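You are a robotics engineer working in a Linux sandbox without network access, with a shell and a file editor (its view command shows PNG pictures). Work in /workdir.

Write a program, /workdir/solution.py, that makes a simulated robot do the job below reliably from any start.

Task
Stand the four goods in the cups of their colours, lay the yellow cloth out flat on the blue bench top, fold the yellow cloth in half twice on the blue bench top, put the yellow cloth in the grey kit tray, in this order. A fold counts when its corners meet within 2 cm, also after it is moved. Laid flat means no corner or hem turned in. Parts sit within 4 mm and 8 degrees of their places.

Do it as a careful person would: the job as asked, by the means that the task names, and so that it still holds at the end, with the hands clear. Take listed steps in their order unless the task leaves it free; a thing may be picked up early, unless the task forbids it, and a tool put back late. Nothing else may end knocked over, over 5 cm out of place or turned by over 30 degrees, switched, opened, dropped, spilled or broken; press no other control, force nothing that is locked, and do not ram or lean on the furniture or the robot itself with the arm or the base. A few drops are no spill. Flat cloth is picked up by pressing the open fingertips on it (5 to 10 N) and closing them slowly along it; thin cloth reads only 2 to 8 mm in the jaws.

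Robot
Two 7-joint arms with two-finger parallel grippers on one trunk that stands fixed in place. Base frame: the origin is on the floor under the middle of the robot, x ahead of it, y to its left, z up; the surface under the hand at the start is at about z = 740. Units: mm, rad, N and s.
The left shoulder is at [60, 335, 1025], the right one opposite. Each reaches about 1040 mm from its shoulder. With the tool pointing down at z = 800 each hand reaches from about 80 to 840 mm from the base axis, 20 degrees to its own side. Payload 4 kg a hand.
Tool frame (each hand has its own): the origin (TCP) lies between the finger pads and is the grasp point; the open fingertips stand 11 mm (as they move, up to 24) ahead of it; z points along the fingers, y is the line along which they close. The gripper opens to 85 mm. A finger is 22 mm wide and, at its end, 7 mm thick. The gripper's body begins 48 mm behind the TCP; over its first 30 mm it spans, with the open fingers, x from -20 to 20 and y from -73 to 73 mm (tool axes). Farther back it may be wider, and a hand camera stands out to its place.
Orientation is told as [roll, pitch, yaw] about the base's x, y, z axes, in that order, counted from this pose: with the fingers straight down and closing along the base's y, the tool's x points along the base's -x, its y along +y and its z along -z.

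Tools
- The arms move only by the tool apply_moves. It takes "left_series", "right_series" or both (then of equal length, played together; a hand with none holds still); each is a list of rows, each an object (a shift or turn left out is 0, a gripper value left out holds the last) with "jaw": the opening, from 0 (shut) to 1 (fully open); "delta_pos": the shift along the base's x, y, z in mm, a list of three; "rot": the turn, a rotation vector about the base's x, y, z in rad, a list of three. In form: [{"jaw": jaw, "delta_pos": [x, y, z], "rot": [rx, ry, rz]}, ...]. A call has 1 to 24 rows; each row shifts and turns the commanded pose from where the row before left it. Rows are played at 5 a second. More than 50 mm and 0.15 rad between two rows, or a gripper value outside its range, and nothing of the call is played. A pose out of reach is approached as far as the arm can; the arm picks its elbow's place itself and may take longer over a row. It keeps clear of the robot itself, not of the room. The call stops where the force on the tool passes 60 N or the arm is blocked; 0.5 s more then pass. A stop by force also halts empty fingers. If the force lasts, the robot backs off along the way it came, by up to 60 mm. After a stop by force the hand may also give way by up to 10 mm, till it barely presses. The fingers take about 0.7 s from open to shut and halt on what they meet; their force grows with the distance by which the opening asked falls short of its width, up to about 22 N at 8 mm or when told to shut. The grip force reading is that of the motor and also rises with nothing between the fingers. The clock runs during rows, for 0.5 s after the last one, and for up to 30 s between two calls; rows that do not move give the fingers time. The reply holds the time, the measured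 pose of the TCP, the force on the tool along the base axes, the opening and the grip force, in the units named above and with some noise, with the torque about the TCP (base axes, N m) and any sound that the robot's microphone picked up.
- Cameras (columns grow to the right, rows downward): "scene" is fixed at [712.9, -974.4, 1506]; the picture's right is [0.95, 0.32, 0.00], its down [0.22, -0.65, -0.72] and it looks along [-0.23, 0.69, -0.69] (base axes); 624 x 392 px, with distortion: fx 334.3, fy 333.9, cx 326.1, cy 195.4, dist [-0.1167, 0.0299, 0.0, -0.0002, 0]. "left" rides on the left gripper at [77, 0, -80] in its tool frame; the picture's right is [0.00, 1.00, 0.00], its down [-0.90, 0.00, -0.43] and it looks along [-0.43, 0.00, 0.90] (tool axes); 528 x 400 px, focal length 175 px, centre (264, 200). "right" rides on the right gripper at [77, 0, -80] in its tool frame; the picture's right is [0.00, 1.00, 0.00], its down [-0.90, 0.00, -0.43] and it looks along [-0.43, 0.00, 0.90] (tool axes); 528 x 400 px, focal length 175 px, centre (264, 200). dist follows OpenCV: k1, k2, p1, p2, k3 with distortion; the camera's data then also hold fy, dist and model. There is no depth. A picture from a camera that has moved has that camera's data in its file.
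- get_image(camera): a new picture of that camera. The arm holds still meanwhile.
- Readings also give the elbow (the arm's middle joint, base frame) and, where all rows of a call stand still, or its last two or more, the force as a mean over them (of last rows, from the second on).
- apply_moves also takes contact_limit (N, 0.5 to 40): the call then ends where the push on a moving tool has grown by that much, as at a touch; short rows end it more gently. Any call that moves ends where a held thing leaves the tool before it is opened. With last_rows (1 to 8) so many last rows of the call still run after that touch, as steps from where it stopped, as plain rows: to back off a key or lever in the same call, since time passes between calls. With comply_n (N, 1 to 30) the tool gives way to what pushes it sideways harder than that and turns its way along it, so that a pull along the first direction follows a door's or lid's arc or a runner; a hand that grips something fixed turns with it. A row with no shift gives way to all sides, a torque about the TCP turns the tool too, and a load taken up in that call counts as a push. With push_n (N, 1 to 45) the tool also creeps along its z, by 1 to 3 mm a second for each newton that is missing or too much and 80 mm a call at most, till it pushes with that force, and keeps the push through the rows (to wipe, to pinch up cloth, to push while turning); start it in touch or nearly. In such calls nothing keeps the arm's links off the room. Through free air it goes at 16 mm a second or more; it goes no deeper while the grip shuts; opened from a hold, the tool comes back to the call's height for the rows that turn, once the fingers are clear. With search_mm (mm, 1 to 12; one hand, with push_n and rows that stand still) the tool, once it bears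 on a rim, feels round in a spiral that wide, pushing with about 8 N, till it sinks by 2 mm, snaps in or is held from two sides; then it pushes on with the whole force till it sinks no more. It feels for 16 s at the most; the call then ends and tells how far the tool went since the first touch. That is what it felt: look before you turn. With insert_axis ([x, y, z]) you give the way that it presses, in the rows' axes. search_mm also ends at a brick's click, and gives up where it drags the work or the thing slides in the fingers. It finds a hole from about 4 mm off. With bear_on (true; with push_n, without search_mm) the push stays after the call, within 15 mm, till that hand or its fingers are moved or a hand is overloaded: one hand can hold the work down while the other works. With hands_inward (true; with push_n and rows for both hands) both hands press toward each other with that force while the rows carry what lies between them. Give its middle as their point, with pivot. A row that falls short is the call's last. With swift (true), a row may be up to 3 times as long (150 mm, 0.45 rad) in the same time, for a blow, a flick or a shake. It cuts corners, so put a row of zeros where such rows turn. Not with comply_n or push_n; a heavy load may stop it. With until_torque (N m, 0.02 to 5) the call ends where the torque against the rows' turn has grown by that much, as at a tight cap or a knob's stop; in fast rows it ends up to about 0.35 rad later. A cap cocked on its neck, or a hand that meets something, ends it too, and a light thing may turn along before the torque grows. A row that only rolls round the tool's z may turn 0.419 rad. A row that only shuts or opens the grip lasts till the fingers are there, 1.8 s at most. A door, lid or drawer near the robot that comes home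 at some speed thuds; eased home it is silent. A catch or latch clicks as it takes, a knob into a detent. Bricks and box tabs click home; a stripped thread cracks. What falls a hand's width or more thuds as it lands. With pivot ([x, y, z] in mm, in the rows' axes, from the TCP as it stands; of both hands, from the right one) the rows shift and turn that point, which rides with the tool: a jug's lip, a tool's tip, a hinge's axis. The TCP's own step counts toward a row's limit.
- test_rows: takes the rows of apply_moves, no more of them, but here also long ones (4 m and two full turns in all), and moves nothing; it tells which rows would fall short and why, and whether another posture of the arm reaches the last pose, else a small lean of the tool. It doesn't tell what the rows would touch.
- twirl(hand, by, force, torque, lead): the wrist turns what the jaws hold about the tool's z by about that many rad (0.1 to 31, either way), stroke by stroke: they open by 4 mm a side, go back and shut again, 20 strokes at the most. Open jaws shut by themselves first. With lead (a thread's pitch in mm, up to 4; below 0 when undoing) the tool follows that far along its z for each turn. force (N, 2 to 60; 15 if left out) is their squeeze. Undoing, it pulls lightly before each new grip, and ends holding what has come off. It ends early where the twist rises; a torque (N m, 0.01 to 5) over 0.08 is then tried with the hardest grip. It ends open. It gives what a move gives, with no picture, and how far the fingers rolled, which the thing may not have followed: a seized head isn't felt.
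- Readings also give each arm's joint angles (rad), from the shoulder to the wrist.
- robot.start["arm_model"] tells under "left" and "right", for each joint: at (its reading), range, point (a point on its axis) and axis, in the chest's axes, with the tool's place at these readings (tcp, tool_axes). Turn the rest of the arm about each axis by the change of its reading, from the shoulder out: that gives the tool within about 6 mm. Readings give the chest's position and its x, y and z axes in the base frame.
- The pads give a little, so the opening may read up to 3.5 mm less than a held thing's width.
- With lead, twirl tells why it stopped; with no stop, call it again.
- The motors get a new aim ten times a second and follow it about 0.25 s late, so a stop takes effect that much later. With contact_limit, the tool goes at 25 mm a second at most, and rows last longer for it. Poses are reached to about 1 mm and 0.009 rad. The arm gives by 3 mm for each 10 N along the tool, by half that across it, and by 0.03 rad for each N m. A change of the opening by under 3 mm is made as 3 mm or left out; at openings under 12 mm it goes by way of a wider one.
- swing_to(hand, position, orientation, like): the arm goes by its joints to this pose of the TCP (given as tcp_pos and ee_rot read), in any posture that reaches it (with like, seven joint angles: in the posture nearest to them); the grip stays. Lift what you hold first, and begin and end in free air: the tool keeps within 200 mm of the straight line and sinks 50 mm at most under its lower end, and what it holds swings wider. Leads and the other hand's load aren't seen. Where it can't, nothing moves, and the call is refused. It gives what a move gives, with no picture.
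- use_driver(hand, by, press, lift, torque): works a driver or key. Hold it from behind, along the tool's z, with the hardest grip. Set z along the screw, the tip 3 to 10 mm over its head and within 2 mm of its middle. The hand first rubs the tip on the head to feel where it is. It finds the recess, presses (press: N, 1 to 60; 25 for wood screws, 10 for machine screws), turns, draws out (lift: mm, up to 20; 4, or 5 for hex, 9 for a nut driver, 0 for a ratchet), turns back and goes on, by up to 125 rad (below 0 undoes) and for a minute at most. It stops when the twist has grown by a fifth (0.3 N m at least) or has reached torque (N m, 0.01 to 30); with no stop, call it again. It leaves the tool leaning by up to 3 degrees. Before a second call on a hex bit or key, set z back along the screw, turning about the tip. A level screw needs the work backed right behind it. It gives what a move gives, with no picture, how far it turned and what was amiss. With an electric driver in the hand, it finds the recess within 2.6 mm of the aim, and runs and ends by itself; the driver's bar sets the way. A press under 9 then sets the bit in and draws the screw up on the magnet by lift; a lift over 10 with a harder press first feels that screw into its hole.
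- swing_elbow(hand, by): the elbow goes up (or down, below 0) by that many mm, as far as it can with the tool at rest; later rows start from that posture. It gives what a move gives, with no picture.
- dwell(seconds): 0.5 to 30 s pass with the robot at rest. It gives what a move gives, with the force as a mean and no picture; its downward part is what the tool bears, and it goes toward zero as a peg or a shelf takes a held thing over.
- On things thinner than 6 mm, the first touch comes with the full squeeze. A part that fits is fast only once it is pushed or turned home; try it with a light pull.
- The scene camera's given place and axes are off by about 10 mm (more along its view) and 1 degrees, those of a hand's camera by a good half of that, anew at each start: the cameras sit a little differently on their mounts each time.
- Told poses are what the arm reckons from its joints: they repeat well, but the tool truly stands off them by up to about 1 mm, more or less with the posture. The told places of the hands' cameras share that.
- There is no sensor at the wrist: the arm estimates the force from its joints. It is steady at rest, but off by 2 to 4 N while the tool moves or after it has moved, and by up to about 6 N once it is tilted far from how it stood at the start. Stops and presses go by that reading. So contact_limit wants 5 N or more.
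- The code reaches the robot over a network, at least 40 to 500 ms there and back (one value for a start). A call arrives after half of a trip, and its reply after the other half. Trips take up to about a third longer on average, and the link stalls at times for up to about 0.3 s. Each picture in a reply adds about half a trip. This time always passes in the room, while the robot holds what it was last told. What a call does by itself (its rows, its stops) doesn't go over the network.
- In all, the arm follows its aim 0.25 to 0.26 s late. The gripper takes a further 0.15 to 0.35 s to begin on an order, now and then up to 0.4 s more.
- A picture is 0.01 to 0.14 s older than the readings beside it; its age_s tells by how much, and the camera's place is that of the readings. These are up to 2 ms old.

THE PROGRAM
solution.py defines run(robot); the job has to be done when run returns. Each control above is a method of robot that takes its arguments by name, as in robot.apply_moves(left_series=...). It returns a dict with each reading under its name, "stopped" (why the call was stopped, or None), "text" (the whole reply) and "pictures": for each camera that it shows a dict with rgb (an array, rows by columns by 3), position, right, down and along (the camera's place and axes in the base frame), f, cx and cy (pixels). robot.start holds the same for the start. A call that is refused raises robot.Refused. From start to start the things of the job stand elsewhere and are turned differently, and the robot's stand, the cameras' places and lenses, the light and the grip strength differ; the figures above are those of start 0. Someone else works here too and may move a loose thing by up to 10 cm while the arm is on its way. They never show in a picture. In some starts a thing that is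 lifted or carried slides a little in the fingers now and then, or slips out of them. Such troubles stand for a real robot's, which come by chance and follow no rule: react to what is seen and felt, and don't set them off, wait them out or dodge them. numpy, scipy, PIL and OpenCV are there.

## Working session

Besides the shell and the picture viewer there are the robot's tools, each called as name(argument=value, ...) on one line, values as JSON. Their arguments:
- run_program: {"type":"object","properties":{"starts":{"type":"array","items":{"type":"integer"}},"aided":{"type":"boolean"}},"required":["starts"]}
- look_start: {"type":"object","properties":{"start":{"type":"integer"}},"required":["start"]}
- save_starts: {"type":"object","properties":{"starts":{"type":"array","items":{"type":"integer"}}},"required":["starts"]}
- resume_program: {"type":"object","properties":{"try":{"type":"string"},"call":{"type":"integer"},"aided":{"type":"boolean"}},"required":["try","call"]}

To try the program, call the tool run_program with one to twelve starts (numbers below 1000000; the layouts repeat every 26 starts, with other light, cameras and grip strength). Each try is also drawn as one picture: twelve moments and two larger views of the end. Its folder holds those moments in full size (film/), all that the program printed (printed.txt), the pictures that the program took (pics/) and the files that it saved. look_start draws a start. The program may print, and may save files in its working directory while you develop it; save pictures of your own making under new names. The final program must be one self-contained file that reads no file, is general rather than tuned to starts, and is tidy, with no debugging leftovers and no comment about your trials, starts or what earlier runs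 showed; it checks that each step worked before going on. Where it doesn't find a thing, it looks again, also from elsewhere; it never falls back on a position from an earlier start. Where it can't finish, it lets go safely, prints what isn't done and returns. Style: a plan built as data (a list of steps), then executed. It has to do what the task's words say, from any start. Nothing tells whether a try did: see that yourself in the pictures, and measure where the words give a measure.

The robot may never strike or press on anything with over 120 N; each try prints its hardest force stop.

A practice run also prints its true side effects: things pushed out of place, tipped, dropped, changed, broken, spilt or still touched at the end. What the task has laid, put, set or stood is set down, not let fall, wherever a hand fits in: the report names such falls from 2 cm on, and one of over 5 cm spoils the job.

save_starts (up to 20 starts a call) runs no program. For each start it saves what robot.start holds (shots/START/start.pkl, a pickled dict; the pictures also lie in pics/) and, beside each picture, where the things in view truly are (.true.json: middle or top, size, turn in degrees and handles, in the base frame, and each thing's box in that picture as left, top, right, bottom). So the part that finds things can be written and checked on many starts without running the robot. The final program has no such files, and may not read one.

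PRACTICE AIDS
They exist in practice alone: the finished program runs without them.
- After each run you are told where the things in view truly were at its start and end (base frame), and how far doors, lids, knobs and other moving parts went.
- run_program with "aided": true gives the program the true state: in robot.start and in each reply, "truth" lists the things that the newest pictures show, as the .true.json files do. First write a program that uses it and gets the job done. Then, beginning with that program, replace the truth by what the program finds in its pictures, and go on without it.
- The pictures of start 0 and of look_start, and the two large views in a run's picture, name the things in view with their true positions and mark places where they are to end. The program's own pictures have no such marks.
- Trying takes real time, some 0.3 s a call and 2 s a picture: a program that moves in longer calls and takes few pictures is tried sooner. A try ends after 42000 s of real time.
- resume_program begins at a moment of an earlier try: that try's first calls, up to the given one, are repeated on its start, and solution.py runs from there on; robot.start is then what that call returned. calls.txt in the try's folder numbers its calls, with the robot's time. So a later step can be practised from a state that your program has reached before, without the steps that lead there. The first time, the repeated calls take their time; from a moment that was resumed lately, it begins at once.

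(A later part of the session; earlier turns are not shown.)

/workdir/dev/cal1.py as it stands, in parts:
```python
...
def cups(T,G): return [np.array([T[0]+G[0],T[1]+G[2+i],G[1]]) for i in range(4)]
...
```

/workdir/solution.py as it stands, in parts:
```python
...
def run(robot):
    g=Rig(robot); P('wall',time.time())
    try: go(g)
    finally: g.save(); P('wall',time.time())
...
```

View /workdir/view/a.png

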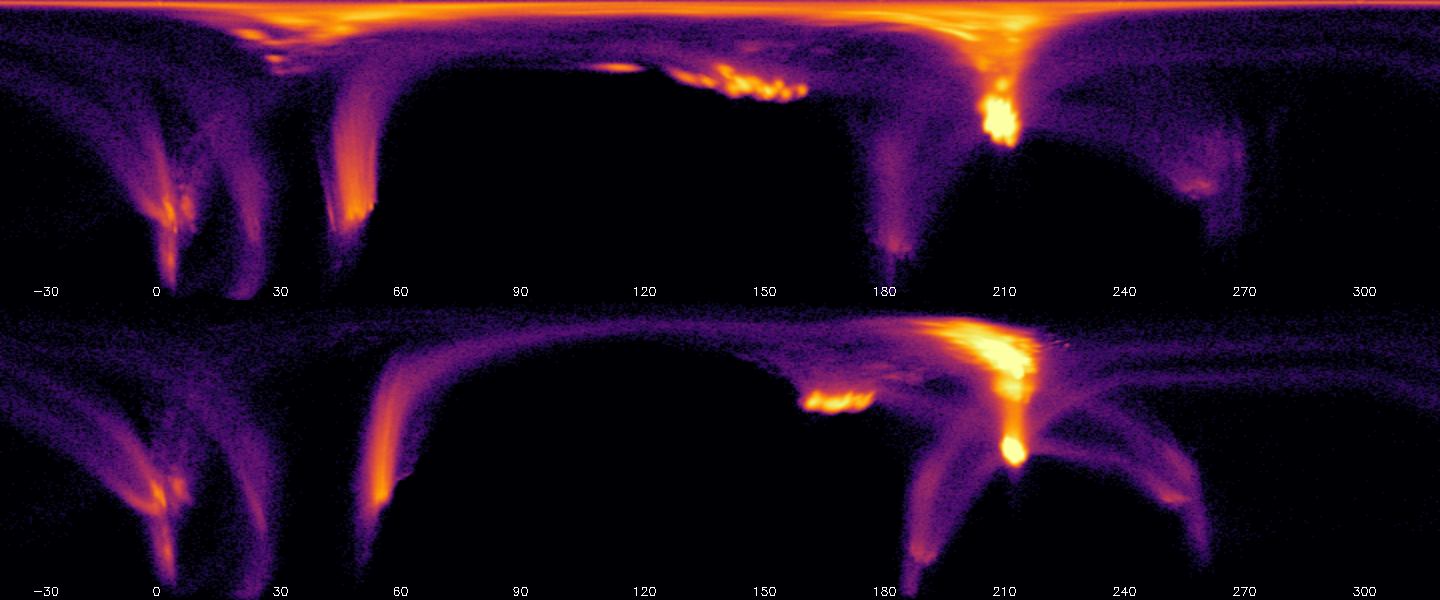

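```bash
cd /workdir; mkdir -p src; cat > src/10_head.py <<'E'
"""Stand four goods in their cups, spread a cloth, fold it twice and lay it in the tray.

Lengths are in mm and angles in rad, in the robot's base frame unless said otherwise.
The job is the list PLAN at the end of this file; run() works through it.
"""
import itertools
from collections import namedtuple
from functools import cached_property

import cv2
import numpy as np
from scipy.ndimage import map_coordinates
from scipy.optimize import least_squares
from scipy.spatial.transform import Rotation

HANDS = ("left", "right")
SIDE = {"left": 1.0, "right": -1.0}
UP = np.array([0.0, 0.0, 1.0])
BENCH_Z = 740.0


class Trouble(Exception):
    """A step cannot go on as planned."""


def note(*words):
    """Tell how the job is going."""
    print(*words)


def norm(v):
    return float(np.linalg.norm(v))


def unit(v):
    v = np.asarray(v, float)
    return v / max(norm(v), 1e-9)


def wrap(angle):
    return (angle + np.pi) % (2 * np.pi) - np.pi


def heading(v):
    return float(np.arctan2(v[1], v[0]))


def along(angle):
    return np.array([np.cos(angle), np.sin(angle)])


def across(v):
    """A level vector turned a quarter turn to the left."""
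    return np.array([-v[1], v[0]])


def at(xy, z):
    """Level coordinates (one point or many) raised to a height."""
    xy = np.asarray(xy, float)[..., :2]
    return np.concatenate([xy, np.broadcast_to(np.asarray(z, float)[..., None], xy.shape[:-1] + (1,))], -1)


def turn(rotvec):
    return Rotation.from_rotvec(rotvec).as_matrix()
E
cat > src/20_arms.py <<'E'
# ---------------------------------------------------------------- arms

FINGERS_DOWN = np.diag([-1.0, 1.0, -1.0])
JAW_MAX = 85.0
UPPER_ARM, FOREARM, WRIST_TO_TCP = 421.0, 314.0, 309.5
SHOULDER = {hand: np.array([60.0, 335.0 * SIDE[hand], 1025.0]) for hand in HANDS}

Pose = namedtuple("Pose", "pos rot jaw", defaults=(None, None, None))


def fingertip(opening):
    """How far the fingertips stand ahead of the TCP; they swing forward as they shut."""
    return np.sqrt(57.5 ** 2 - (opening / 2 - 5.5) ** 2) - 33.0


def tool(yaw, pitch=0.0, lean=(0.0, 0.0)):
    """Tool axes: pitched about the closing line, turned by yaw, then leant so that the fingers
    point toward the level vector lean, by its length."""
    return turn([lean[1], -lean[0], 0.0]) @ turn(UP * yaw) @ turn([0.0, pitch, 0.0]) @ FINGERS_DOWN


def yaw_of(rot):
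    return heading(rot[:, 1]) - np.pi / 2


def wrist_roll(hand, pos, rot):
    """Roughly the last joint's angle at a pose, and the bend of the wrist, with the elbow up."""
    wrist = pos - WRIST_TO_TCP * rot[:, 2] - SHOULDER[hand]
    span = min(norm(wrist), UPPER_ARM + FOREARM - 1.0)
    out = unit(wrist)
    ahead = (span ** 2 + UPPER_ARM ** 2 - FOREARM ** 2) / (2 * span)
    elbow = ahead * out + np.sqrt(max(UPPER_ARM ** 2 - ahead ** 2, 0.0)) * unit(UP - out * out[2])
    forearm = unit(span * out - elbow)
    hinge = unit(np.cross(forearm, rot[:, 2]))
    roll = np.arctan2(SIDE[hand] * hinge @ rot[:, 0], -hinge @ rot[:, 1])
    return float(roll), float(np.arccos(np.clip(forearm @ rot[:, 2], -1, 1)))


def ease(hand, pos, rot):
    """How far a pose lies inside the arm's comfortable range, in mm (below 0: outside it)."""
    span = norm(pos - WRIST_TO_TCP * rot[:, 2] - SHOULDER[hand])
    roll, bend = wrist_roll(hand, pos, rot)
    return min(722.0 - span, span - 275.0, 200 * (1.92 - bend), 200 * (bend - 0.3), 200 * (2.95 - abs(roll)))


class Arms:
    """Moves the hands along straight legs between absolute poses and keeps the latest readings."""

    def __init__(self, robot):
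        self.robot = robot
        self.state = robot.start

    def pos(self, hand):
        return np.array(self.state[hand + "_tcp_pos"], float)

    def rot(self, hand):
        return Rotation.from_euler("xyz", self.state[hand + "_ee_rot"]).as_matrix() @ FINGERS_DOWN

    def opening(self, hand):
        return float(self.state[hand + "_gripper_width"])

    def force(self, hand):
        return np.array(self.state.get(hand + "_mean force", self.state[hand + "_contact_force"]), float)

    def call(self, control, **arguments):
        try:
            self.state = getattr(self.robot, control)(**arguments)
        except self.robot.Refused as refusal:
            raise Trouble(f"{control} was refused: {refusal}") from refusal
        return self.state

    @staticmethod
    def _turns(hand, start, goal):
        """Split a change of orientation into a roll about the tool's axis, taken the way round that
        the wrist allows, and a tilt."""
        tilt = np.cross(start.rot[:, 2], goal.rot[:, 2])
        tilt = unit(tilt) * np.arctan2(norm(tilt), start.rot[:, 2] @ goal.rot[:, 2])
        rest = start.rot.T @ turn(-tilt) @ goal.rot
        roll = np.arctan2(rest[1, 0], rest[0, 0])
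        if abs(roll) > 0.7:
            joint = wrist_roll(hand, goal.pos, goal.rot)[0] - wrist_roll(hand, start.pos, start.rot)[0]
            roll += 2 * np.pi * np.round((SIDE[hand] * joint - roll) / (2 * np.pi))
        return roll, tilt

    def trace(self, legs):
        """The poses, row by row, of legs given as dicts: hand -> Pose, 'step' (mm a row), 'rows' (at least)."""
        hands = [hand for hand in HANDS if any(hand in leg for leg in legs)]
        path = {hand: [Pose(self.pos(hand), self.rot(hand))] for hand in hands}
        for leg in legs:
            count, changes = leg.get("rows", 1), {}
            for hand in hands:
                start, goal = path[hand][-1], leg.get(hand, Pose())
                goal = Pose(start.pos if goal.pos is None else np.asarray(goal.pos, float),
                            start.rot if goal.rot is None else goal.rot, goal.jaw)
                roll, tilt = self._turns(hand, start, goal)
                changes[hand] = start, goal, roll, tilt
                count = max(count, int(np.ceil(norm(goal.pos - start.pos) / leg.get("step", 48.0))),
                            int(np.ceil(np.hypot(roll, norm(tilt)) / 0.145)))
            for hand, (start, goal, roll, tilt) in changes.items():
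                for share in np.arange(1, count + 1) / count:
                    path[hand].append(Pose(start.pos + share * (goal.pos - start.pos),
                                           turn(share * tilt) @ start.rot @ turn(UP * share * roll), goal.jaw))
        return path

    def move(self, *legs, **options):
        """Play the legs. Returns why the robot stopped or fell short, or None."""
        series = {}
        for hand, poses in self.trace(legs).items():
            rows = series[hand + "_series"] = []
            for before, after in zip(poses, poses[1:]):
                rows.append({"delta_pos": (after.pos - before.pos).tolist(),
                             "rot": Rotation.from_matrix(after.rot @ before.rot.T).as_rotvec().tolist()})
                if after.jaw is not None:
                    rows[-1]["jaw"] = float(np.clip(after.jaw / JAW_MAX, 0.0, 1.0))
        total = len(next(iter(series.values())))
        size = int(np.ceil(total / np.ceil(total / 24)))
        for first in range(0, total, size):
            reply = self.call("apply_moves", **{k: v[first:first + size] for k, v in series.items()}, **options)
            short = [key for key in reply if "out of reach" in key]
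            if reply["stopped"] or short:
                return reply["stopped"] or short[0]
        return None
E
cat > src/30_views.py <<'E'
# ---------------------------------------------------------------- pictures

BENCH_COLOUR = np.array([88.0, 116.0, 142.0])
# Hue (degrees), half width of the hue band, least saturation.
HUES = {"red": (1, 12, 0.42), "orange": (24, 10, 0.45), "yellow": (52, 16, 0.3), "teal": (180, 15, 0.5),
        "blue": (210, 12, 0.24), "purple": (263, 24, 0.38)}


def sample(image, pixels):
    """Bilinear values of a picture or mask at (column, row) positions."""
    where = [pixels[..., 1], pixels[..., 0]]
    if image.ndim == 3:
        return np.stack([sample(image[..., k], pixels) for k in range(image.shape[2])], -1)
    return map_coordinates(image, where, order=1, mode="nearest", output=np.float32)


def disc(radius):
    return cv2.getStructuringElement(cv2.MORPH_ELLIPSE, (2 * radius + 1, 2 * radius + 1))


class Camera:
    """A hand's camera: its told mount, its colour balance and the correction found by calibration
    (shift and turn in its own axes, and the relative error of the focal length)."""

    def __init__(self, picture, tcp):
        self.mount = np.array([picture[k] for k in ("right", "down", "along")]) @ (picture["position"] - tcp)
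        self.fix = np.zeros(7)
        self.gain = np.ones(3, np.float32)

    def balance(self, picture):
        """Scale the colours so that the bench top gets its usual blue."""
        hsv = cv2.cvtColor(picture["rgb"].astype(np.float32) / 255, cv2.COLOR_RGB2HSV)
        bluish = (np.abs(hsv[..., 0] - 210) < 18) & (hsv[..., 1] > 0.17) & (hsv[..., 2] > 0.25)
        if bluish.sum() > 2000:
            bluish &= hsv[..., 1] > 0.75 * np.percentile(hsv[..., 1][bluish], 90)
            self.gain = (BENCH_COLOUR / np.median(picture["rgb"][bluish], 0)).astype(np.float32)


class View:
    """One picture of a hand's camera with the pose it was taken from."""

    def __init__(self, hand, camera, picture, tcp):
        self.hand, self.camera, self.tcp = hand, camera, np.array(tcp, float)
        self.told_axes = np.array([picture[k] for k in ("right", "down", "along")], float)
        self.told_focal, self.centre = picture["f"], np.array([picture["cx"], picture["cy"]], float)
        rgb = picture["rgb"]
        if np.any(picture.get("dist", 0)):
            lens = np.array([[picture["f"], 0, picture["cx"]], [0, picture["fy"], picture["cy"]], [0, 0, 1]])
            square = lens.copy()
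            square[1, 1] = picture["f"]
            rgb = cv2.undistort(rgb, lens, np.asarray(picture["dist"], float), None, square)
        self.rgb = rgb.astype(np.float32) * camera.gain / 255
        self.size = np.array(rgb.shape[1::-1])
        self._masks = {}

    def frame(self, fix=None):
        fix = self.camera.fix if fix is None else fix
        return (self.tcp + (self.camera.mount + fix[:3]) @ self.told_axes,
                turn(-fix[3:6]) @ self.told_axes, self.told_focal * (1 + fix[6]))

    @property
    def eye(self):
        return self.frame()[0]

    def project(self, points, fix=None):
        eye, axes, focal = self.frame(fix)
        local = (points - eye) @ axes.T
        return local[..., :2] / np.maximum(local[..., 2:], 1.0) * focal + self.centre

    def on_level(self, pixels, z, fix=None):
        """Where the rays through pixels meet the level z."""
        eye, axes, focal = self.frame(fix)
        rays = at((np.asarray(pixels, float) - self.centre) / focal, 1.0) @ axes
        return eye[:2] + rays[..., :2] * ((z - eye[2]) / np.minimum(rays[..., 2], -0.02))[..., None]

    def inside(self, pixels, border=2):
        return np.all((pixels >= border) & (pixels <= self.size - 1 - border), -1)

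    @cached_property
    def hsv(self):
        return cv2.cvtColor(cv2.GaussianBlur(self.rgb, (0, 0), 0.7), cv2.COLOR_RGB2HSV)

    def mask(self, colour):
        if colour not in self._masks:
            hue, width, least = HUES[colour]
            h, s, v = cv2.split(self.hsv)
            self._masks[colour] = ((np.abs((h - hue + 180) % 360 - 180) < width) & (s > least)
                                   & (v > (0.2 if colour == "blue" else 0.12))).astype(np.uint8)
        return self._masks[colour]

    def fill(self, points, grow=0):
        """Mask of the convex hull of points in space."""
        image = np.zeros(self.size[::-1], np.uint8)
        pixels = np.clip(self.project(points.reshape(-1, 3)), -4000, 4000)
        cv2.fillConvexPoly(image, cv2.convexHull(np.round(pixels * 8).astype(np.int32)), 1, shift=3)
        return cv2.dilate(image, disc(grow)) if grow else image

    def outline(self, mask):
        """Points on the border of a mask, moved to where the colour is half way between both sides,
        and their outward normals."""
        contours = cv2.findContours(mask, cv2.RETR_EXTERNAL, cv2.CHAIN_APPROX_NONE)[0]
        points = np.concatenate([c[:, 0] for c in contours if len(c) > 8] + [np.zeros((0, 2))]).astype(float)
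        points = points[self.inside(points, 5)]
        soft = cv2.GaussianBlur(mask.astype(np.float32), (0, 0), 1.5)
        normals = -np.stack([sample(cv2.Sobel(soft, cv2.CV_32F, *k), points) for k in ((1, 0), (0, 1))], 1)
        normals /= np.linalg.norm(normals, axis=1, keepdims=True) + 1e-6
        steps = np.linspace(-2.5, 3.5, 13)
        colours = sample(self.rgb, points[:, None] + steps[:, None] * normals[:, None])
        colours -= colours.mean(2, keepdims=True)
        contrast = colours[:, :2].mean(1) - colours[:, -2:].mean(1)
        share = np.einsum("nsk,nk->ns", colours - colours[:, -2:].mean(1, keepdims=True), contrast)
        share = np.clip(share / ((contrast ** 2).sum(1, keepdims=True) + 1e-6), 0, 1)
        return points + normals * (steps[0] - 0.25 + 0.5 * share.sum(1))[:, None], normals


def circle(count):
    angles = np.arange(count) * 2 * np.pi / count
    return np.stack([np.cos(angles), np.sin(angles)], 1)
E
cat > src/40_scene.py <<'E'
# ---------------------------------------------------------------- bench, tray and calibration

TRAY_HALF = np.array([143.0, 108.0])     # along and across the tray
TRAY_FLOOR_Z, TRAY_RIM_Z, CUP_RIM_Z = BENCH_Z + 4, BENCH_Z + 30, BENCH_Z + 24
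CUP_ROW, CLOTH_BAY = 106.0, -36.0        # along the tray, from its middle
# Place across the tray and radius of the middle of the rim.
CUPS = {"purple": (-81.1, 16.7), "red": (-24.1, 23.7), "orange": (28.9, 14.7), "teal": (78.9, 19.75)}


class Tray(namedtuple("Tray", "x y yaw")):
    def point(self, ahead, left):
        return np.array([self.x, self.y]) + ahead * along(self.yaw) + left * across(along(self.yaw))

    def local(self, points):
        return (np.asarray(points)[..., :2] - [self.x, self.y]) @ np.array([along(self.yaw), across(along(self.yaw))]).T

    def distance(self, points):
        """Level distance to the tray's outer wall, below 0 inside it."""
        over = np.abs(self.local(points)) - TRAY_HALF
        return np.linalg.norm(np.maximum(over, 0), axis=-1) + np.minimum(over.max(-1), 0)

    def cup(self, colour):
        return self.point(CUP_ROW, CUPS[colour][0])


class Bench(namedtuple("Bench", "near far right left")):
    def margins(self, points):
        """Distances to the four edges, above 0 on the bench."""
        x, y = np.asarray(points)[..., 0], np.asarray(points)[..., 1]
        return np.stack([x - self.near, self.far - x, y - self.right, self.left - y], -1)


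def spot_cups(view):
    """Search a whole picture for the row of cups. Returns the rough tray and the pixel of each cup seen."""
    cell, half = 2.0, 230
    origin = view.eye[:2] - cell * half
    grid = origin + cell * np.stack(np.meshgrid(*[np.arange(2 * half)] * 2), -1)
    pixels = view.project(at(grid, CUP_RIM_Z)).astype(np.float32)
    peaks = {}
    for colour, (_, radius) in CUPS.items():
        top = cv2.remap(view.mask(colour) * view.hsv[..., 2] ** 2, pixels, None, cv2.INTER_LINEAR)
        distance = cell * np.hypot(*np.mgrid[-15:16, -15:16])
        rim, hole = np.exp(-0.5 * ((distance - radius) / 2.0) ** 2), distance < 0.6 * radius
        match = cv2.filter2D(top, -1, (rim / rim.sum() - 0.7 * hole / hole.sum()).astype(np.float32))
        rows, columns = np.nonzero((match == cv2.dilate(match, disc(6))) & (match > 0.015))
        order = np.argsort(-match[rows, columns])[:5]
        peaks[colour] = [(grid[r, c], match[r, c]) for r, c in zip(rows[order], columns[order])]
    best, best_score = None, 0.0
    for first, second in itertools.combinations(CUPS, 2):
        for (a, _), (b, _) in itertools.product(peaks[first], peaks[second]):
            step = (b - a) / (CUPS[second][0] - CUPS[first][0])
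            if abs(norm(step) - 1) > 0.13:
                continue
            seen = {colour: (place, match) for colour in CUPS for place, match in peaks[colour]
                    if norm(a + step * (CUPS[colour][0] - CUPS[first][0]) - place) < 7}
            score = sum(np.sqrt(match) for _, match in seen.values())
            if len(seen) >= 3 and score > best_score:
                ahead = -across(unit(step))
                middle = a - step * CUPS[first][0] - CUP_ROW * ahead
                best_score = score
                best = Tray(*middle, heading(ahead)), {c: view.project(at(p, CUP_RIM_Z)) for c, (p, _) in seen.items()}
    return best


def rim_points(view, tray, reach):
    """Pixels on the bright rims of the cups within reach of where they are expected, as (colour, pixels)."""
    steps = np.linspace(-reach, reach, 41)
    found = []
    for colour, (_, radius) in CUPS.items():
        pixels = view.project(at(tray.cup(colour) + circle(48)[:, None] * (radius + steps)[:, None], CUP_RIM_Z))
        bright = sample(view.rgb.max(2), pixels)
        coloured = sample(view.mask(colour), pixels) > 0.5
        points = []
        for ray, values, ours in zip(pixels, bright, coloured):
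            peak = np.argmax(values * ours)
            dim = np.flatnonzero(values < 0.75 * values[peak])
            if ours[peak] and values[peak] > 0.3 and view.inside(ray).all() and len(dim) and dim[0] < peak < dim[-1]:
                span = slice(dim[dim < peak][-1], dim[dim > peak][0])
                points.append(np.average(ray[span], 0, np.maximum(values[span] - 0.75 * values[peak], 0)))
        if len(points) >= 8:
            found.append((colour, np.array(points)))
    return found


def rim_errors(view, tray, rims, fix=None):
    errors = [np.linalg.norm(view.on_level(pixels, CUP_RIM_Z, fix) - tray.cup(colour), axis=1) - CUPS[colour][1]
              for colour, pixels in rims]
    return np.concatenate(errors + [np.zeros(0)])


def refit_tray(view, tray):
    """The tray as a calibrated picture shows it near the given place, or None if its cups are not there."""
    for reach in (7.0, 4.5):
        rims = rim_points(view, tray, reach)
        if len(rims) < 2:
            return None
        prior = np.array(tray)
        fit = least_squares(lambda p: np.r_[rim_errors(view, Tray(*p), rims), (p[2] - prior[2]) * 20], prior,
                            loss="cauchy", f_scale=0.4, x_scale=[1, 1, 0.01], max_nfev=15)
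        tray = Tray(*fit.x)
    good = np.abs(fit.fun) < 0.9
    return tray if good.sum() >= 35 and good.mean() > 0.6 else None


def bench_edge_points(view):
    """Pixels on the outer edges of the blue top."""
    blue = cv2.morphologyEx(view.mask("blue"), cv2.MORPH_OPEN, disc(2))
    count, labels, stats, _ = cv2.connectedComponentsWithStats(blue)
    large = np.flatnonzero(stats[1:, cv2.CC_STAT_AREA] > 1500) + 1
    if not len(large):
        return np.zeros((0, 2))
    blue = np.isin(labels, large).astype(np.uint8)
    hull = np.zeros_like(blue)
    cv2.fillConvexPoly(hull, cv2.convexHull(cv2.findNonZero(blue)), 1)
    points, normals = view.outline(blue)
    beyond = points + 4 * normals
    keep = (sample(hull, beyond) < 0.1) & (sample(view.hsv[..., 2], beyond) > 0.27)
    keep &= sample(view.hsv[..., 1], beyond) < 0.4
    return points[keep][::3]


def rough_bench(views):
    points = np.concatenate([view.on_level(bench_edge_points(view), BENCH_Z) for view in views])
    if len(points) < 30:
        raise Trouble("the bench top was not found")
    low, high = np.percentile(points, [2, 98], axis=0)
    return Bench(low[0], high[0], low[1], high[1])


def calibrate(views, cameras):
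    """Fit both cameras' corrections, the bench and the tray to pictures from several poses."""
    bench = rough_bench(views)
    edges = [bench_edge_points(view) for view in views]
    spotted = [spot_cups(view) if view.hand == "right" else None for view in views]
    if not any(spotted):
        raise Trouble("the cups were not found")
    tray = [found[0] for found in spotted if found][-1]
    # Pictures from before a shift of the tray say nothing about its present place.
    spotted = [found if found and norm(found[0].cup("red") - tray.cup("red")) < 30 else None for found in spotted]
    spread = np.array([8, 8, 15, 0.015, 0.015, 0.015, 0.004])
    params = np.r_[cameras["left"].fix, cameras["right"].fix, bench, tray]

    def errors(p, rims):
        fixes, tray = {"left": p[:7], "right": p[7:14]}, Tray(*p[18:])
        parts = [p[:7] / spread, p[7:14] / spread]
        for view, edge, side, found, rim in zip(views, edges, sides, spotted, rims):
            fix = fixes[view.hand]
            points = view.on_level(edge, BENCH_Z, fix)
            pixel = np.linalg.norm(at(points, BENCH_Z) - view.tcp, axis=1) / 130 + 0.6
            parts.append(0.5 * Bench(*p[14:18]).margins(points)[np.arange(len(edge)), side] / pixel)
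            if rim is not None:
                parts.append(rim_errors(view, tray, rim, fix))
            elif found:
                parts += [view.on_level(pixel, CUP_RIM_Z, fix) - tray.cup(c) for c, pixel in found[1].items()]
        return np.concatenate(parts)

    for scale, reach in ((6.0, None), (1.5, None), (0.5, 6.0), (0.3, 4.5)):
        sides = [np.abs(bench.margins(view.on_level(edge, BENCH_Z))).argmin(1) for view, edge in zip(views, edges)]
        rims = [rim_points(view, tray, reach) if reach and found else None for view, found in zip(views, spotted)]
        fit = least_squares(errors, params, args=(rims,), loss="cauchy", f_scale=scale, max_nfev=12,
                            x_scale=np.r_[spread, spread, [5] * 6, 0.02])
        params = fit.x
        cameras["left"].fix, cameras["right"].fix = params[:7], params[7:14]
        bench, tray = Bench(*params[14:18]), Tray(*params[18:])
    return bench, tray, float(np.mean(np.abs(fit.fun) < 1.0))
E
cat > dev/lib.py <<'E'
import glob,pickle,sys,time,os
os.environ.setdefault('OMP_NUM_THREADS','1'); os.environ.setdefault('OPENBLAS_NUM_THREADS','1')
exec(compile('\n\n'.join(open(f).read() for f in sorted(glob.glob('/workdir/src/*.py'))),'sol','exec'))
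np.set_printoptions(precision=2,suppress=True,linewidth=200)
def load(run):
    L=pickle.load(open(f'/workdir/runs/{run}/log.pkl','rb')); st=L[0][1]; cams={}; V=[]
    for h in HANDS:
        cams[h]=Camera(st['pictures'][h],np.array(st[h+'_tcp_pos'])); cams[h].balance(st['pictures'][h])
    for i,e in enumerate(L):
        r=e[1]
        if 'left_tcp_pos' in r: last=r
        for h in HANDS:
            if h in r.get('pictures',{}):
                v=View(h,cams[h],r['pictures'][h],last[h+'_tcp_pos']); v.i=i; v.state=last; v.truth=r.get('truth'); V.append(v)
    return L,cams,V
def thing(T,n,key='centre'):
    for t in T or []:
        if n in t['name'] and key in t: return t
def bgr(v): return np.clip(v.rgb[:,:,::-1]*255,0,255).astype('uint8').copy()
def tile(ims,cols,out='/workdir/view/a.png',sc=1):
    ims=[cv2.resize(i,None,fx=sc,fy=sc,interpolation=cv2.INTER_AREA if sc<1 else cv2.INTER_CUBIC) for i in ims]
    h=max(i.shape[0] for i in ims); w=max(i.shape[1] for i in ims)
    ims=[cv2.copyMakeBorder(i,0,h-i.shape[0],0,w-i.shape[1],0) for i in ims]
    while len(ims)%cols: ims.append(np.zeros_like(ims[0]))
    cv2.imwrite(out,np.vstack([np.hstack(ims[i:i+cols]) for i in range(0,len(ims),cols)]))
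E
cat > dev/t_cal.py <<'E'
from lib import *
E=pickle.load(open('dev/e_tcp.pkl','rb')); out={}
for s in (0,1,3,6,16,18,24,25):
    L,cams,V=load(f'005_start{s}'); T=L[0][1]['truth']
    use=[v for k,v in enumerate(V[:18]) if k//2 in (0,2,3,4,6)]
    t=time.process_time(); b,tr,q=calibrate(use,cams); t=time.process_time()-t
    bt=thing(T,'bench','top')['top']; tt=thing(T,'tray')['centre']
    print(s,'%.1fs q%.2f'%(t,q),np.array(b)-[bt[0]-285,bt[0]+285,bt[1]-545,bt[1]+545],np.array(tr)-[tt[0],tt[1],0],*[cams[h].fix*[1,1,1,57.3,57.3,57.3,100] for h in HANDS])
    out[s]={h:cams[h].fix for h in HANDS}
    if s in(0,1):
      for n,r in L[:30:4]:
        if 'left_tcp_pos' in r:
            print('    ',*[(np.array(wrist_roll(h,np.array(r[h+'_tcp_pos']),Rotation.from_euler('xyz',r[h+'_ee_rot']).as_matrix()@FINGERS_DOWN)),r[h+'_joint angles'][:4:-1],r[h+'_elbow'][1]) for h in HANDS])
pickle.dump(out,open('dev/fix005.pkl','wb'))
E
python3 dev/t_cal.py
```

```text
0 2.0s q1.00 [-3.2   4.43 -4.75  3.45] [ 0.08 -0.02 -0.  ] [-1.36  2.71 -0.92 -0.11 -0.13 -0.03  0.04] [ 3.72  3.12 -0.39 -0.47  0.28  0.18  0.4 ]
     (array([-2.7 ,  1.39]), [2.539, 1.405], 342.1) (array([-3.02,  1.29]), [2.384, 1.508], -505.0)
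     (array([-2.32,  0.85]), [2.162, 0.867], 376.0) (array([3.12, 0.98]), [2.454, 1.319], -543.0)
     (array([-0.71,  1.01]), [0.73, 1.014], 330.9) (array([-1.64,  0.81]), [1.068, 0.99], -501.1)
     (array([-0.02,  0.85]), [0.136, 0.857], 310.1) (array([-0.17,  0.85]), [-0.134, 0.89], -419.8)
1 2.1s q1.00 [-5.02  4.12 -4.7   4.31] [-0.33  0.25  0.  ] [ 1.14 -0.44 17.51  0.11  0.05  0.28 -0.1 ] [ 2.74 -3.85  2.76  0.8   0.15  0.3   0.01]
     (array([-2.91,  1.28]), [2.751, 1.297], 356.0) (array([-2.96,  1.42]), [2.416, 1.585], -471.2)
     (array([-2.42,  1.11]), [2.262, 1.131], 407.2) (array([-3.08,  1.38]), [2.744, 1.545], -421.1)
     (array([-0.81,  1.23]), [0.855, 1.23], 347.9) (array([-1.55,  1.21]), [1.218, 1.333], -426.7)
     (array([-0.11,  1.11]), [0.26, 1.119], 319.0) (array([-0.07,  1.13]), [-0.234, 1.201], -408.9)
3 2.1s q1.00 [-3.35  6.31 -4.86  4.81] [ 0.69 -0.22 -0.  ] [  0.4    0.13 -17.66   0.28  -0.37  -0.11  -0.48] [ 0.49  3.07 -9.22  0.15 -0.37  0.31 -0.09]
6 2.2s q1.00 [-3.54  4.73 -4.48  4.26] [ 0.17  0.15 -0.  ] [ -6.84  -3.67 -12.08  -0.07  -0.14  -0.43  -0.08] [-1.85  1.69  2.81 -0.16  0.12 -0.24  0.11]
16 2.1s q1.00 [-4.07  3.97 -4.31  3.75] [0.15 0.45 0.  ] [-3.55 -2.28  4.15  0.29 -0.19 -0.32  0.07] [ 2.02 -6.78 -6.18 -0.64  0.45  0.32  0.06]
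18 2.0s q1.00 [-4.73  3.61 -5.12  4.49] [-0.34 -0.4   0.  ] [ 6.91  5.32  7.61 -0.09  0.34 -0.64  0.03] [ -1.04  -7.32 -10.88   0.67   0.24  -0.87   0.16]
24 2.0s q1.00 [-3.32  4.18 -3.74  4.08] [-0.21  0.51  0.  ] [-1.72  4.01  3.12  0.44 -0.09  0.39 -0.  ] [ 2.57  3.61 -2.66 -0.78 -0.27 -0.29  0.28]
25 2.0s q1.00 [-3.66  4.16 -5.38  3.73] [ 0.07 -0.18  0.  ] [-1.17  1.44  5.54  0.19 -0.08 -0.15  0.02] [-2.84 -1.97  0.99  0.07  0.33 -0.06  0.26]
```

```bash
cd /workdir; python3 - <<'E'
import re
p='src/20_arms.py'; s=open(p).read()
s=s.replace("roll = np.arctan2(SIDE[hand] * hinge @ rot[:, 0], -hinge @ rot[:, 1])","roll = np.arctan2(-SIDE[hand] * hinge @ rot[:, 0], -hinge @ rot[:, 1])")
s=s.replace('''    @staticmethod
    def _turns(hand, start, goal):
        """Split a change of orientation into a roll about the tool's axis, taken the way round that
        the wrist allows, and a tilt."""''','''    @staticmethod
    def _turns(hand, start, goal, joint):
        """Split a change of orientation into a roll about the tool's axis, taken the way round that
        the last joint allows from its present angle, and a tilt."""''')
s=s.replace('''            joint = wrist_roll(hand, goal.pos, goal.rot)[0] - wrist_roll(hand, start.pos, start.rot)[0]
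            roll += 2 * np.pi * np.round((SIDE[hand] * joint - roll) / (2 * np.pi))''','''            change = wrist_roll(hand, goal.pos, goal.rot)[0] - joint
            roll += 2 * np.pi * np.round((SIDE[hand] * change - roll) / (2 * np.pi))''')
s=s.replace('''        for leg in legs:
            count, changes''','''        joints = {hand: self.state[hand + "_joint angles"][6] for hand in hands}
        for leg in legs:
            count, changes''')
s=s.replace('''self._turns(hand, start, goal)
''','''self._turns(hand, start, goal, joints[hand])
                joints[hand] += SIDE[hand] * roll
''')
open(p,'w').write(s)
E
cat > src/45_goods_seen.py <<'E'
# ---------------------------------------------------------------- finding the goods

# Turned shapes as (height, radius): the coloured body, then the parts above it. grip: least and
# greatest height of the TCP above the foot.
Good = namedtuple("Good", "name colour body head grip")
GOODS = {good.colour: good for good in (
    Good("keyboard brush", "orange", [(0, 11.0), (2, 11.5), (42, 11.5)], [(42, 11.0), (52, 11.0), (74, 12.0)], (50, 54)),
    Good("swab tube", "purple", [(0, 13.0), (2, 13.5), (78, 13.5)], [(78, 14.5), (92, 14.5)], (54, 62)),
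    Good("spray bottle", "teal", [(0, 16.0), (2, 17.0), (68, 17.0), (75, 14.5), (80, 10.0)],
         [(80, 10.0), (93, 10.0), (94, 7.0), (109, 7.0)], (54, 70)),
    Good("air blower", "red", [(0, 15.0), (8, 18.5), (18, 20.5), (30, 21.0), (42, 19.5), (52, 16.5), (60, 12.0), (66, 7.0)],
         [(66, 6.0), (112, 1.6)], (48, 70)))}


class Placing(namedtuple("Placing", "good foot axis")):
    """A good in space: the middle of its foot and the direction from there to its top."""

    @property
    def upright(self):
        return self.axis[2] > 0.95

    def point(self, height):
        return self.foot + np.multiply.outer(height, self.axis)

    def surface(self, profile):
        heights, radii = np.array(profile, float).T
        first = unit(np.cross(self.axis, UP if abs(self.axis[2]) < 0.7 else [1.0, 0.0, 0.0]))
        ring = circle(28) @ np.array([first, np.cross(self.axis, first)])
        return (self.point(heights)[:, None] + radii[:, None, None] * ring).reshape(-1, 3)

    def slices(self):
        """The shape as a stack of thin slices: their middles and radii."""
        heights, radii = np.array(self.good.body + self.good.head, float).T
        levels = np.linspace(0, heights[-1], int(heights[-1] / 7) + 2)
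        return self.point(levels), np.interp(levels, heights, radii)


def girth(good):
    return max(radius for _, radius in good.body)


def standing(good, xy, floor=BENCH_Z):
    return Placing(good, at(xy, floor), UP)


def lying(good, middle, yaw, floor):
    axis = at(along(yaw), 0.0)
    return Placing(good, at(middle, floor + girth(good)) - axis * good.body[-1][0] / 2, axis)


def hull_distance(corners, points):
    """Signed distance in pixels from points to the convex hull of corners, below 0 inside it."""
    hull = corners[cv2.convexHull(corners.astype(np.float32), returnPoints=False)[:, 0]]
    sides = np.roll(hull, -1, 0) - hull
    normals = np.stack([sides[:, 1], -sides[:, 0]], 1) / (np.linalg.norm(sides, axis=1, keepdims=True) + 1e-9)
    return (points @ normals.T - (normals * hull).sum(1)).max(1)


def body_mask(view, good, bench, tray):
    """The patch of the good's colour over the bench, without its cup."""
    cup = tray.cup(good.colour) + circle(24) * (CUPS[good.colour][1] + 3)
    mask = view.mask(good.colour) & ~view.fill(np.array([at(cup, TRAY_FLOOR_Z), at(cup, CUP_RIM_Z)]), 2)
    mask = cv2.morphologyEx(mask, cv2.MORPH_OPEN, np.ones((3, 3), np.uint8))
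    rows, columns = np.nonzero(mask)
    off = bench.margins(view.on_level(np.stack([columns, rows], 1), BENCH_Z + 30)).min(1) < -45
    mask[rows[off], columns[off]] = 0
    count, labels = cv2.connectedComponents(cv2.dilate(mask, disc(16)))
    if count < 2:
        return mask
    return mask & (labels == np.bincount(labels[mask > 0]).argmax())


def fit_outline(view, mask, build, guess, spread):
    """Fit the placing build(params) to the outline of a body's mask. Only the outline against the bench
    is surely the body's own; the rest merely has to lie within it. Returns the placing and how many
    outline points agree with it."""
    points, normals = view.outline(mask)
    sure = sample(view.mask("blue"), points + 3.5 * normals) > 0.5
    if len(points) < 12:
        return build(guess), 0

    def errors(params):
        placing = build(params)
        distance = hull_distance(view.project(placing.surface(placing.good.body)), points)
        return np.r_[np.where(sure | (distance > 0), distance, 0.05 * distance), (params - guess) / spread]

    params = guess = np.array(guess, float)
    for scale in (4.0, 0.6):
        fit = least_squares(errors, params, loss="cauchy", f_scale=scale, x_scale=spread, max_nfev=15)
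        params = fit.x
    return build(params), int(np.sum(np.abs(fit.fun[:len(points)][sure]) < 1.2))


def misfit(view, mask, placing):
    """The share of the body's pixels that a placing leaves out, plus the share of it that shows bare bench."""
    good = placing.good
    body = view.fill(placing.surface(good.body))
    shape = body.copy()
    for part in zip(good.head, good.head[1:]):
        shape |= view.fill(placing.surface(part))
    core = cv2.erode(shape, disc(1)) > 0
    if not core.any():
        return 2.0
    return float(1 - cv2.dilate(body, disc(1))[mask > 0].mean() + view.mask("blue")[core].mean())


def spot_good(view, good, bench, tray):
    """The good as one picture shows it, standing or lying, and how well it was seen; or None."""
    mask = body_mask(view, good, bench, tray)
    pixels = np.argwhere(mask)[:, ::-1]
    if len(pixels) < 25:
        return None
    middle = view.on_level(pixels.mean(0), BENCH_Z + good.body[-1][0] / 2)
    floor = TRAY_FLOOR_Z if tray.distance(middle) < 0 else BENCH_Z
    fits = [fit_outline(view, mask, lambda p: standing(good, p, floor), middle, np.array([60.0, 60.0]))]
    misfits = [misfit(view, mask, fits[0][0])]
    if misfits[0] > 0.04:
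        flat = view.on_level(pixels, floor + girth(good))
        yaw = heading(np.linalg.eigh(np.cov(flat.T))[1][:, 1])
        for way in (yaw, yaw + np.pi):
            fits.append(fit_outline(view, mask, lambda p: lying(good, p[:2], p[2], floor),
                                    np.r_[flat.mean(0), way], np.array([60.0, 60.0, 1.0])))
            misfits.append(misfit(view, mask, fits[-1][0]) + 0.03)
    best = int(np.argmin(misfits))
    placing, support = fits[best]
    return (placing, support + np.sqrt(len(pixels))) if misfits[best] < 0.16 else None
E
cat > dev/t_prof.py <<'E'
from lib import *
F=pickle.load(open('dev/fix005.pkl','rb')); obs={c:[] for c in GOODS}
for s in F:
    L,cams,V=load(f'005_start{s}'); T=L[0][1]['truth']
    for h in HANDS: cams[h].fix=F[s][h]
    bt=thing(T,'bench','top')['top']; b=Bench(bt[0]-289,bt[0]+289,bt[1]-549,bt[1]+549); tr=Tray(*thing(T,'tray')['centre'][:2],0)
    for c,g in GOODS.items():
        xy=np.array(thing(T,c)['centre'][:2])
        for v in V:
            if v.hand=='left' or norm(v.eye-at(xy,770))>330: continue
            m=body_mask(v,g,b,tr); p,n=v.outline(m)
            if len(p)<30: continue
            p=p[sample(v.mask('blue'),p+3.5*n)>0.5]
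            if len(p)>20: obs[c].append((s,v,p,xy))
for c,g in GOODS.items():
    z,r=np.array(g.body).T; S=list(F); k=len(r)
    def f(x):
        prof=list(zip(np.r_[z[:-1],x[k]],x[:k]))
        return np.concatenate([hull_distance(v.project(standing(g,xy+x[k+1+2*S.index(s):][:2]).surface(prof)),p) for s,v,p,xy in obs[c]]+[(x[:k]-r)*.5,[x[k]-z[-1]],x[k+1:]*2])
    R=least_squares(f,np.r_[r,z[-1],np.zeros(16)],loss='cauchy',f_scale=0.5,max_nfev=15)
    print(c,len(obs[c]),z,R.x[:k+1],np.median(np.abs(R.fun)),R.x[k+1:])
E
python3 dev/t_prof.py
```

```text
orange 27 [ 0.  2. 42.] [ 9.73 10.84 11.07 42.  ] 0.23180058425452899 [ 0.81 -0.07 -1.05  0.24  1.5  -0.69  0.09  0.21 -0.17  0.38 -1.33 -0.75 -0.32 -0.72  0.15 -0.59]
purple 55 [ 0.  2. 78.] [12.87 13.28 13.38 78.  ] 0.22205600642196544 [ 0.61 -0.59 -0.46 -0.51  0.72  0.06 -0.33  0.66  0.55  0.29 -0.78 -0.67 -0.37 -0.02 -0.09  0.54]
teal 50 [ 0.  2. 68. 75. 80.] [13.45 16.19 16.38 14.04 10.66 80.08] 0.3198238517193488 [ 1.   -0.54 -0.73 -0.2   1.14  0.2   0.44 -0.55  0.11  0.09 -0.01 -0.44 -1.11 -0.37 -0.25  0.11]
red 42 [ 0.  8. 18. 30. 42. 52. 60. 66.] [15.88 19.4  19.89 20.13 20.42 16.67 15.5   7.37 66.19] 0.3282660659495491 [ 0.37 -0.48 -0.31 -0.01  1.79 -0.32  0.04  1.07 -0.32  0.92  0.26 -0.93 -1.19 -0.34 -0.71  0.34]
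```

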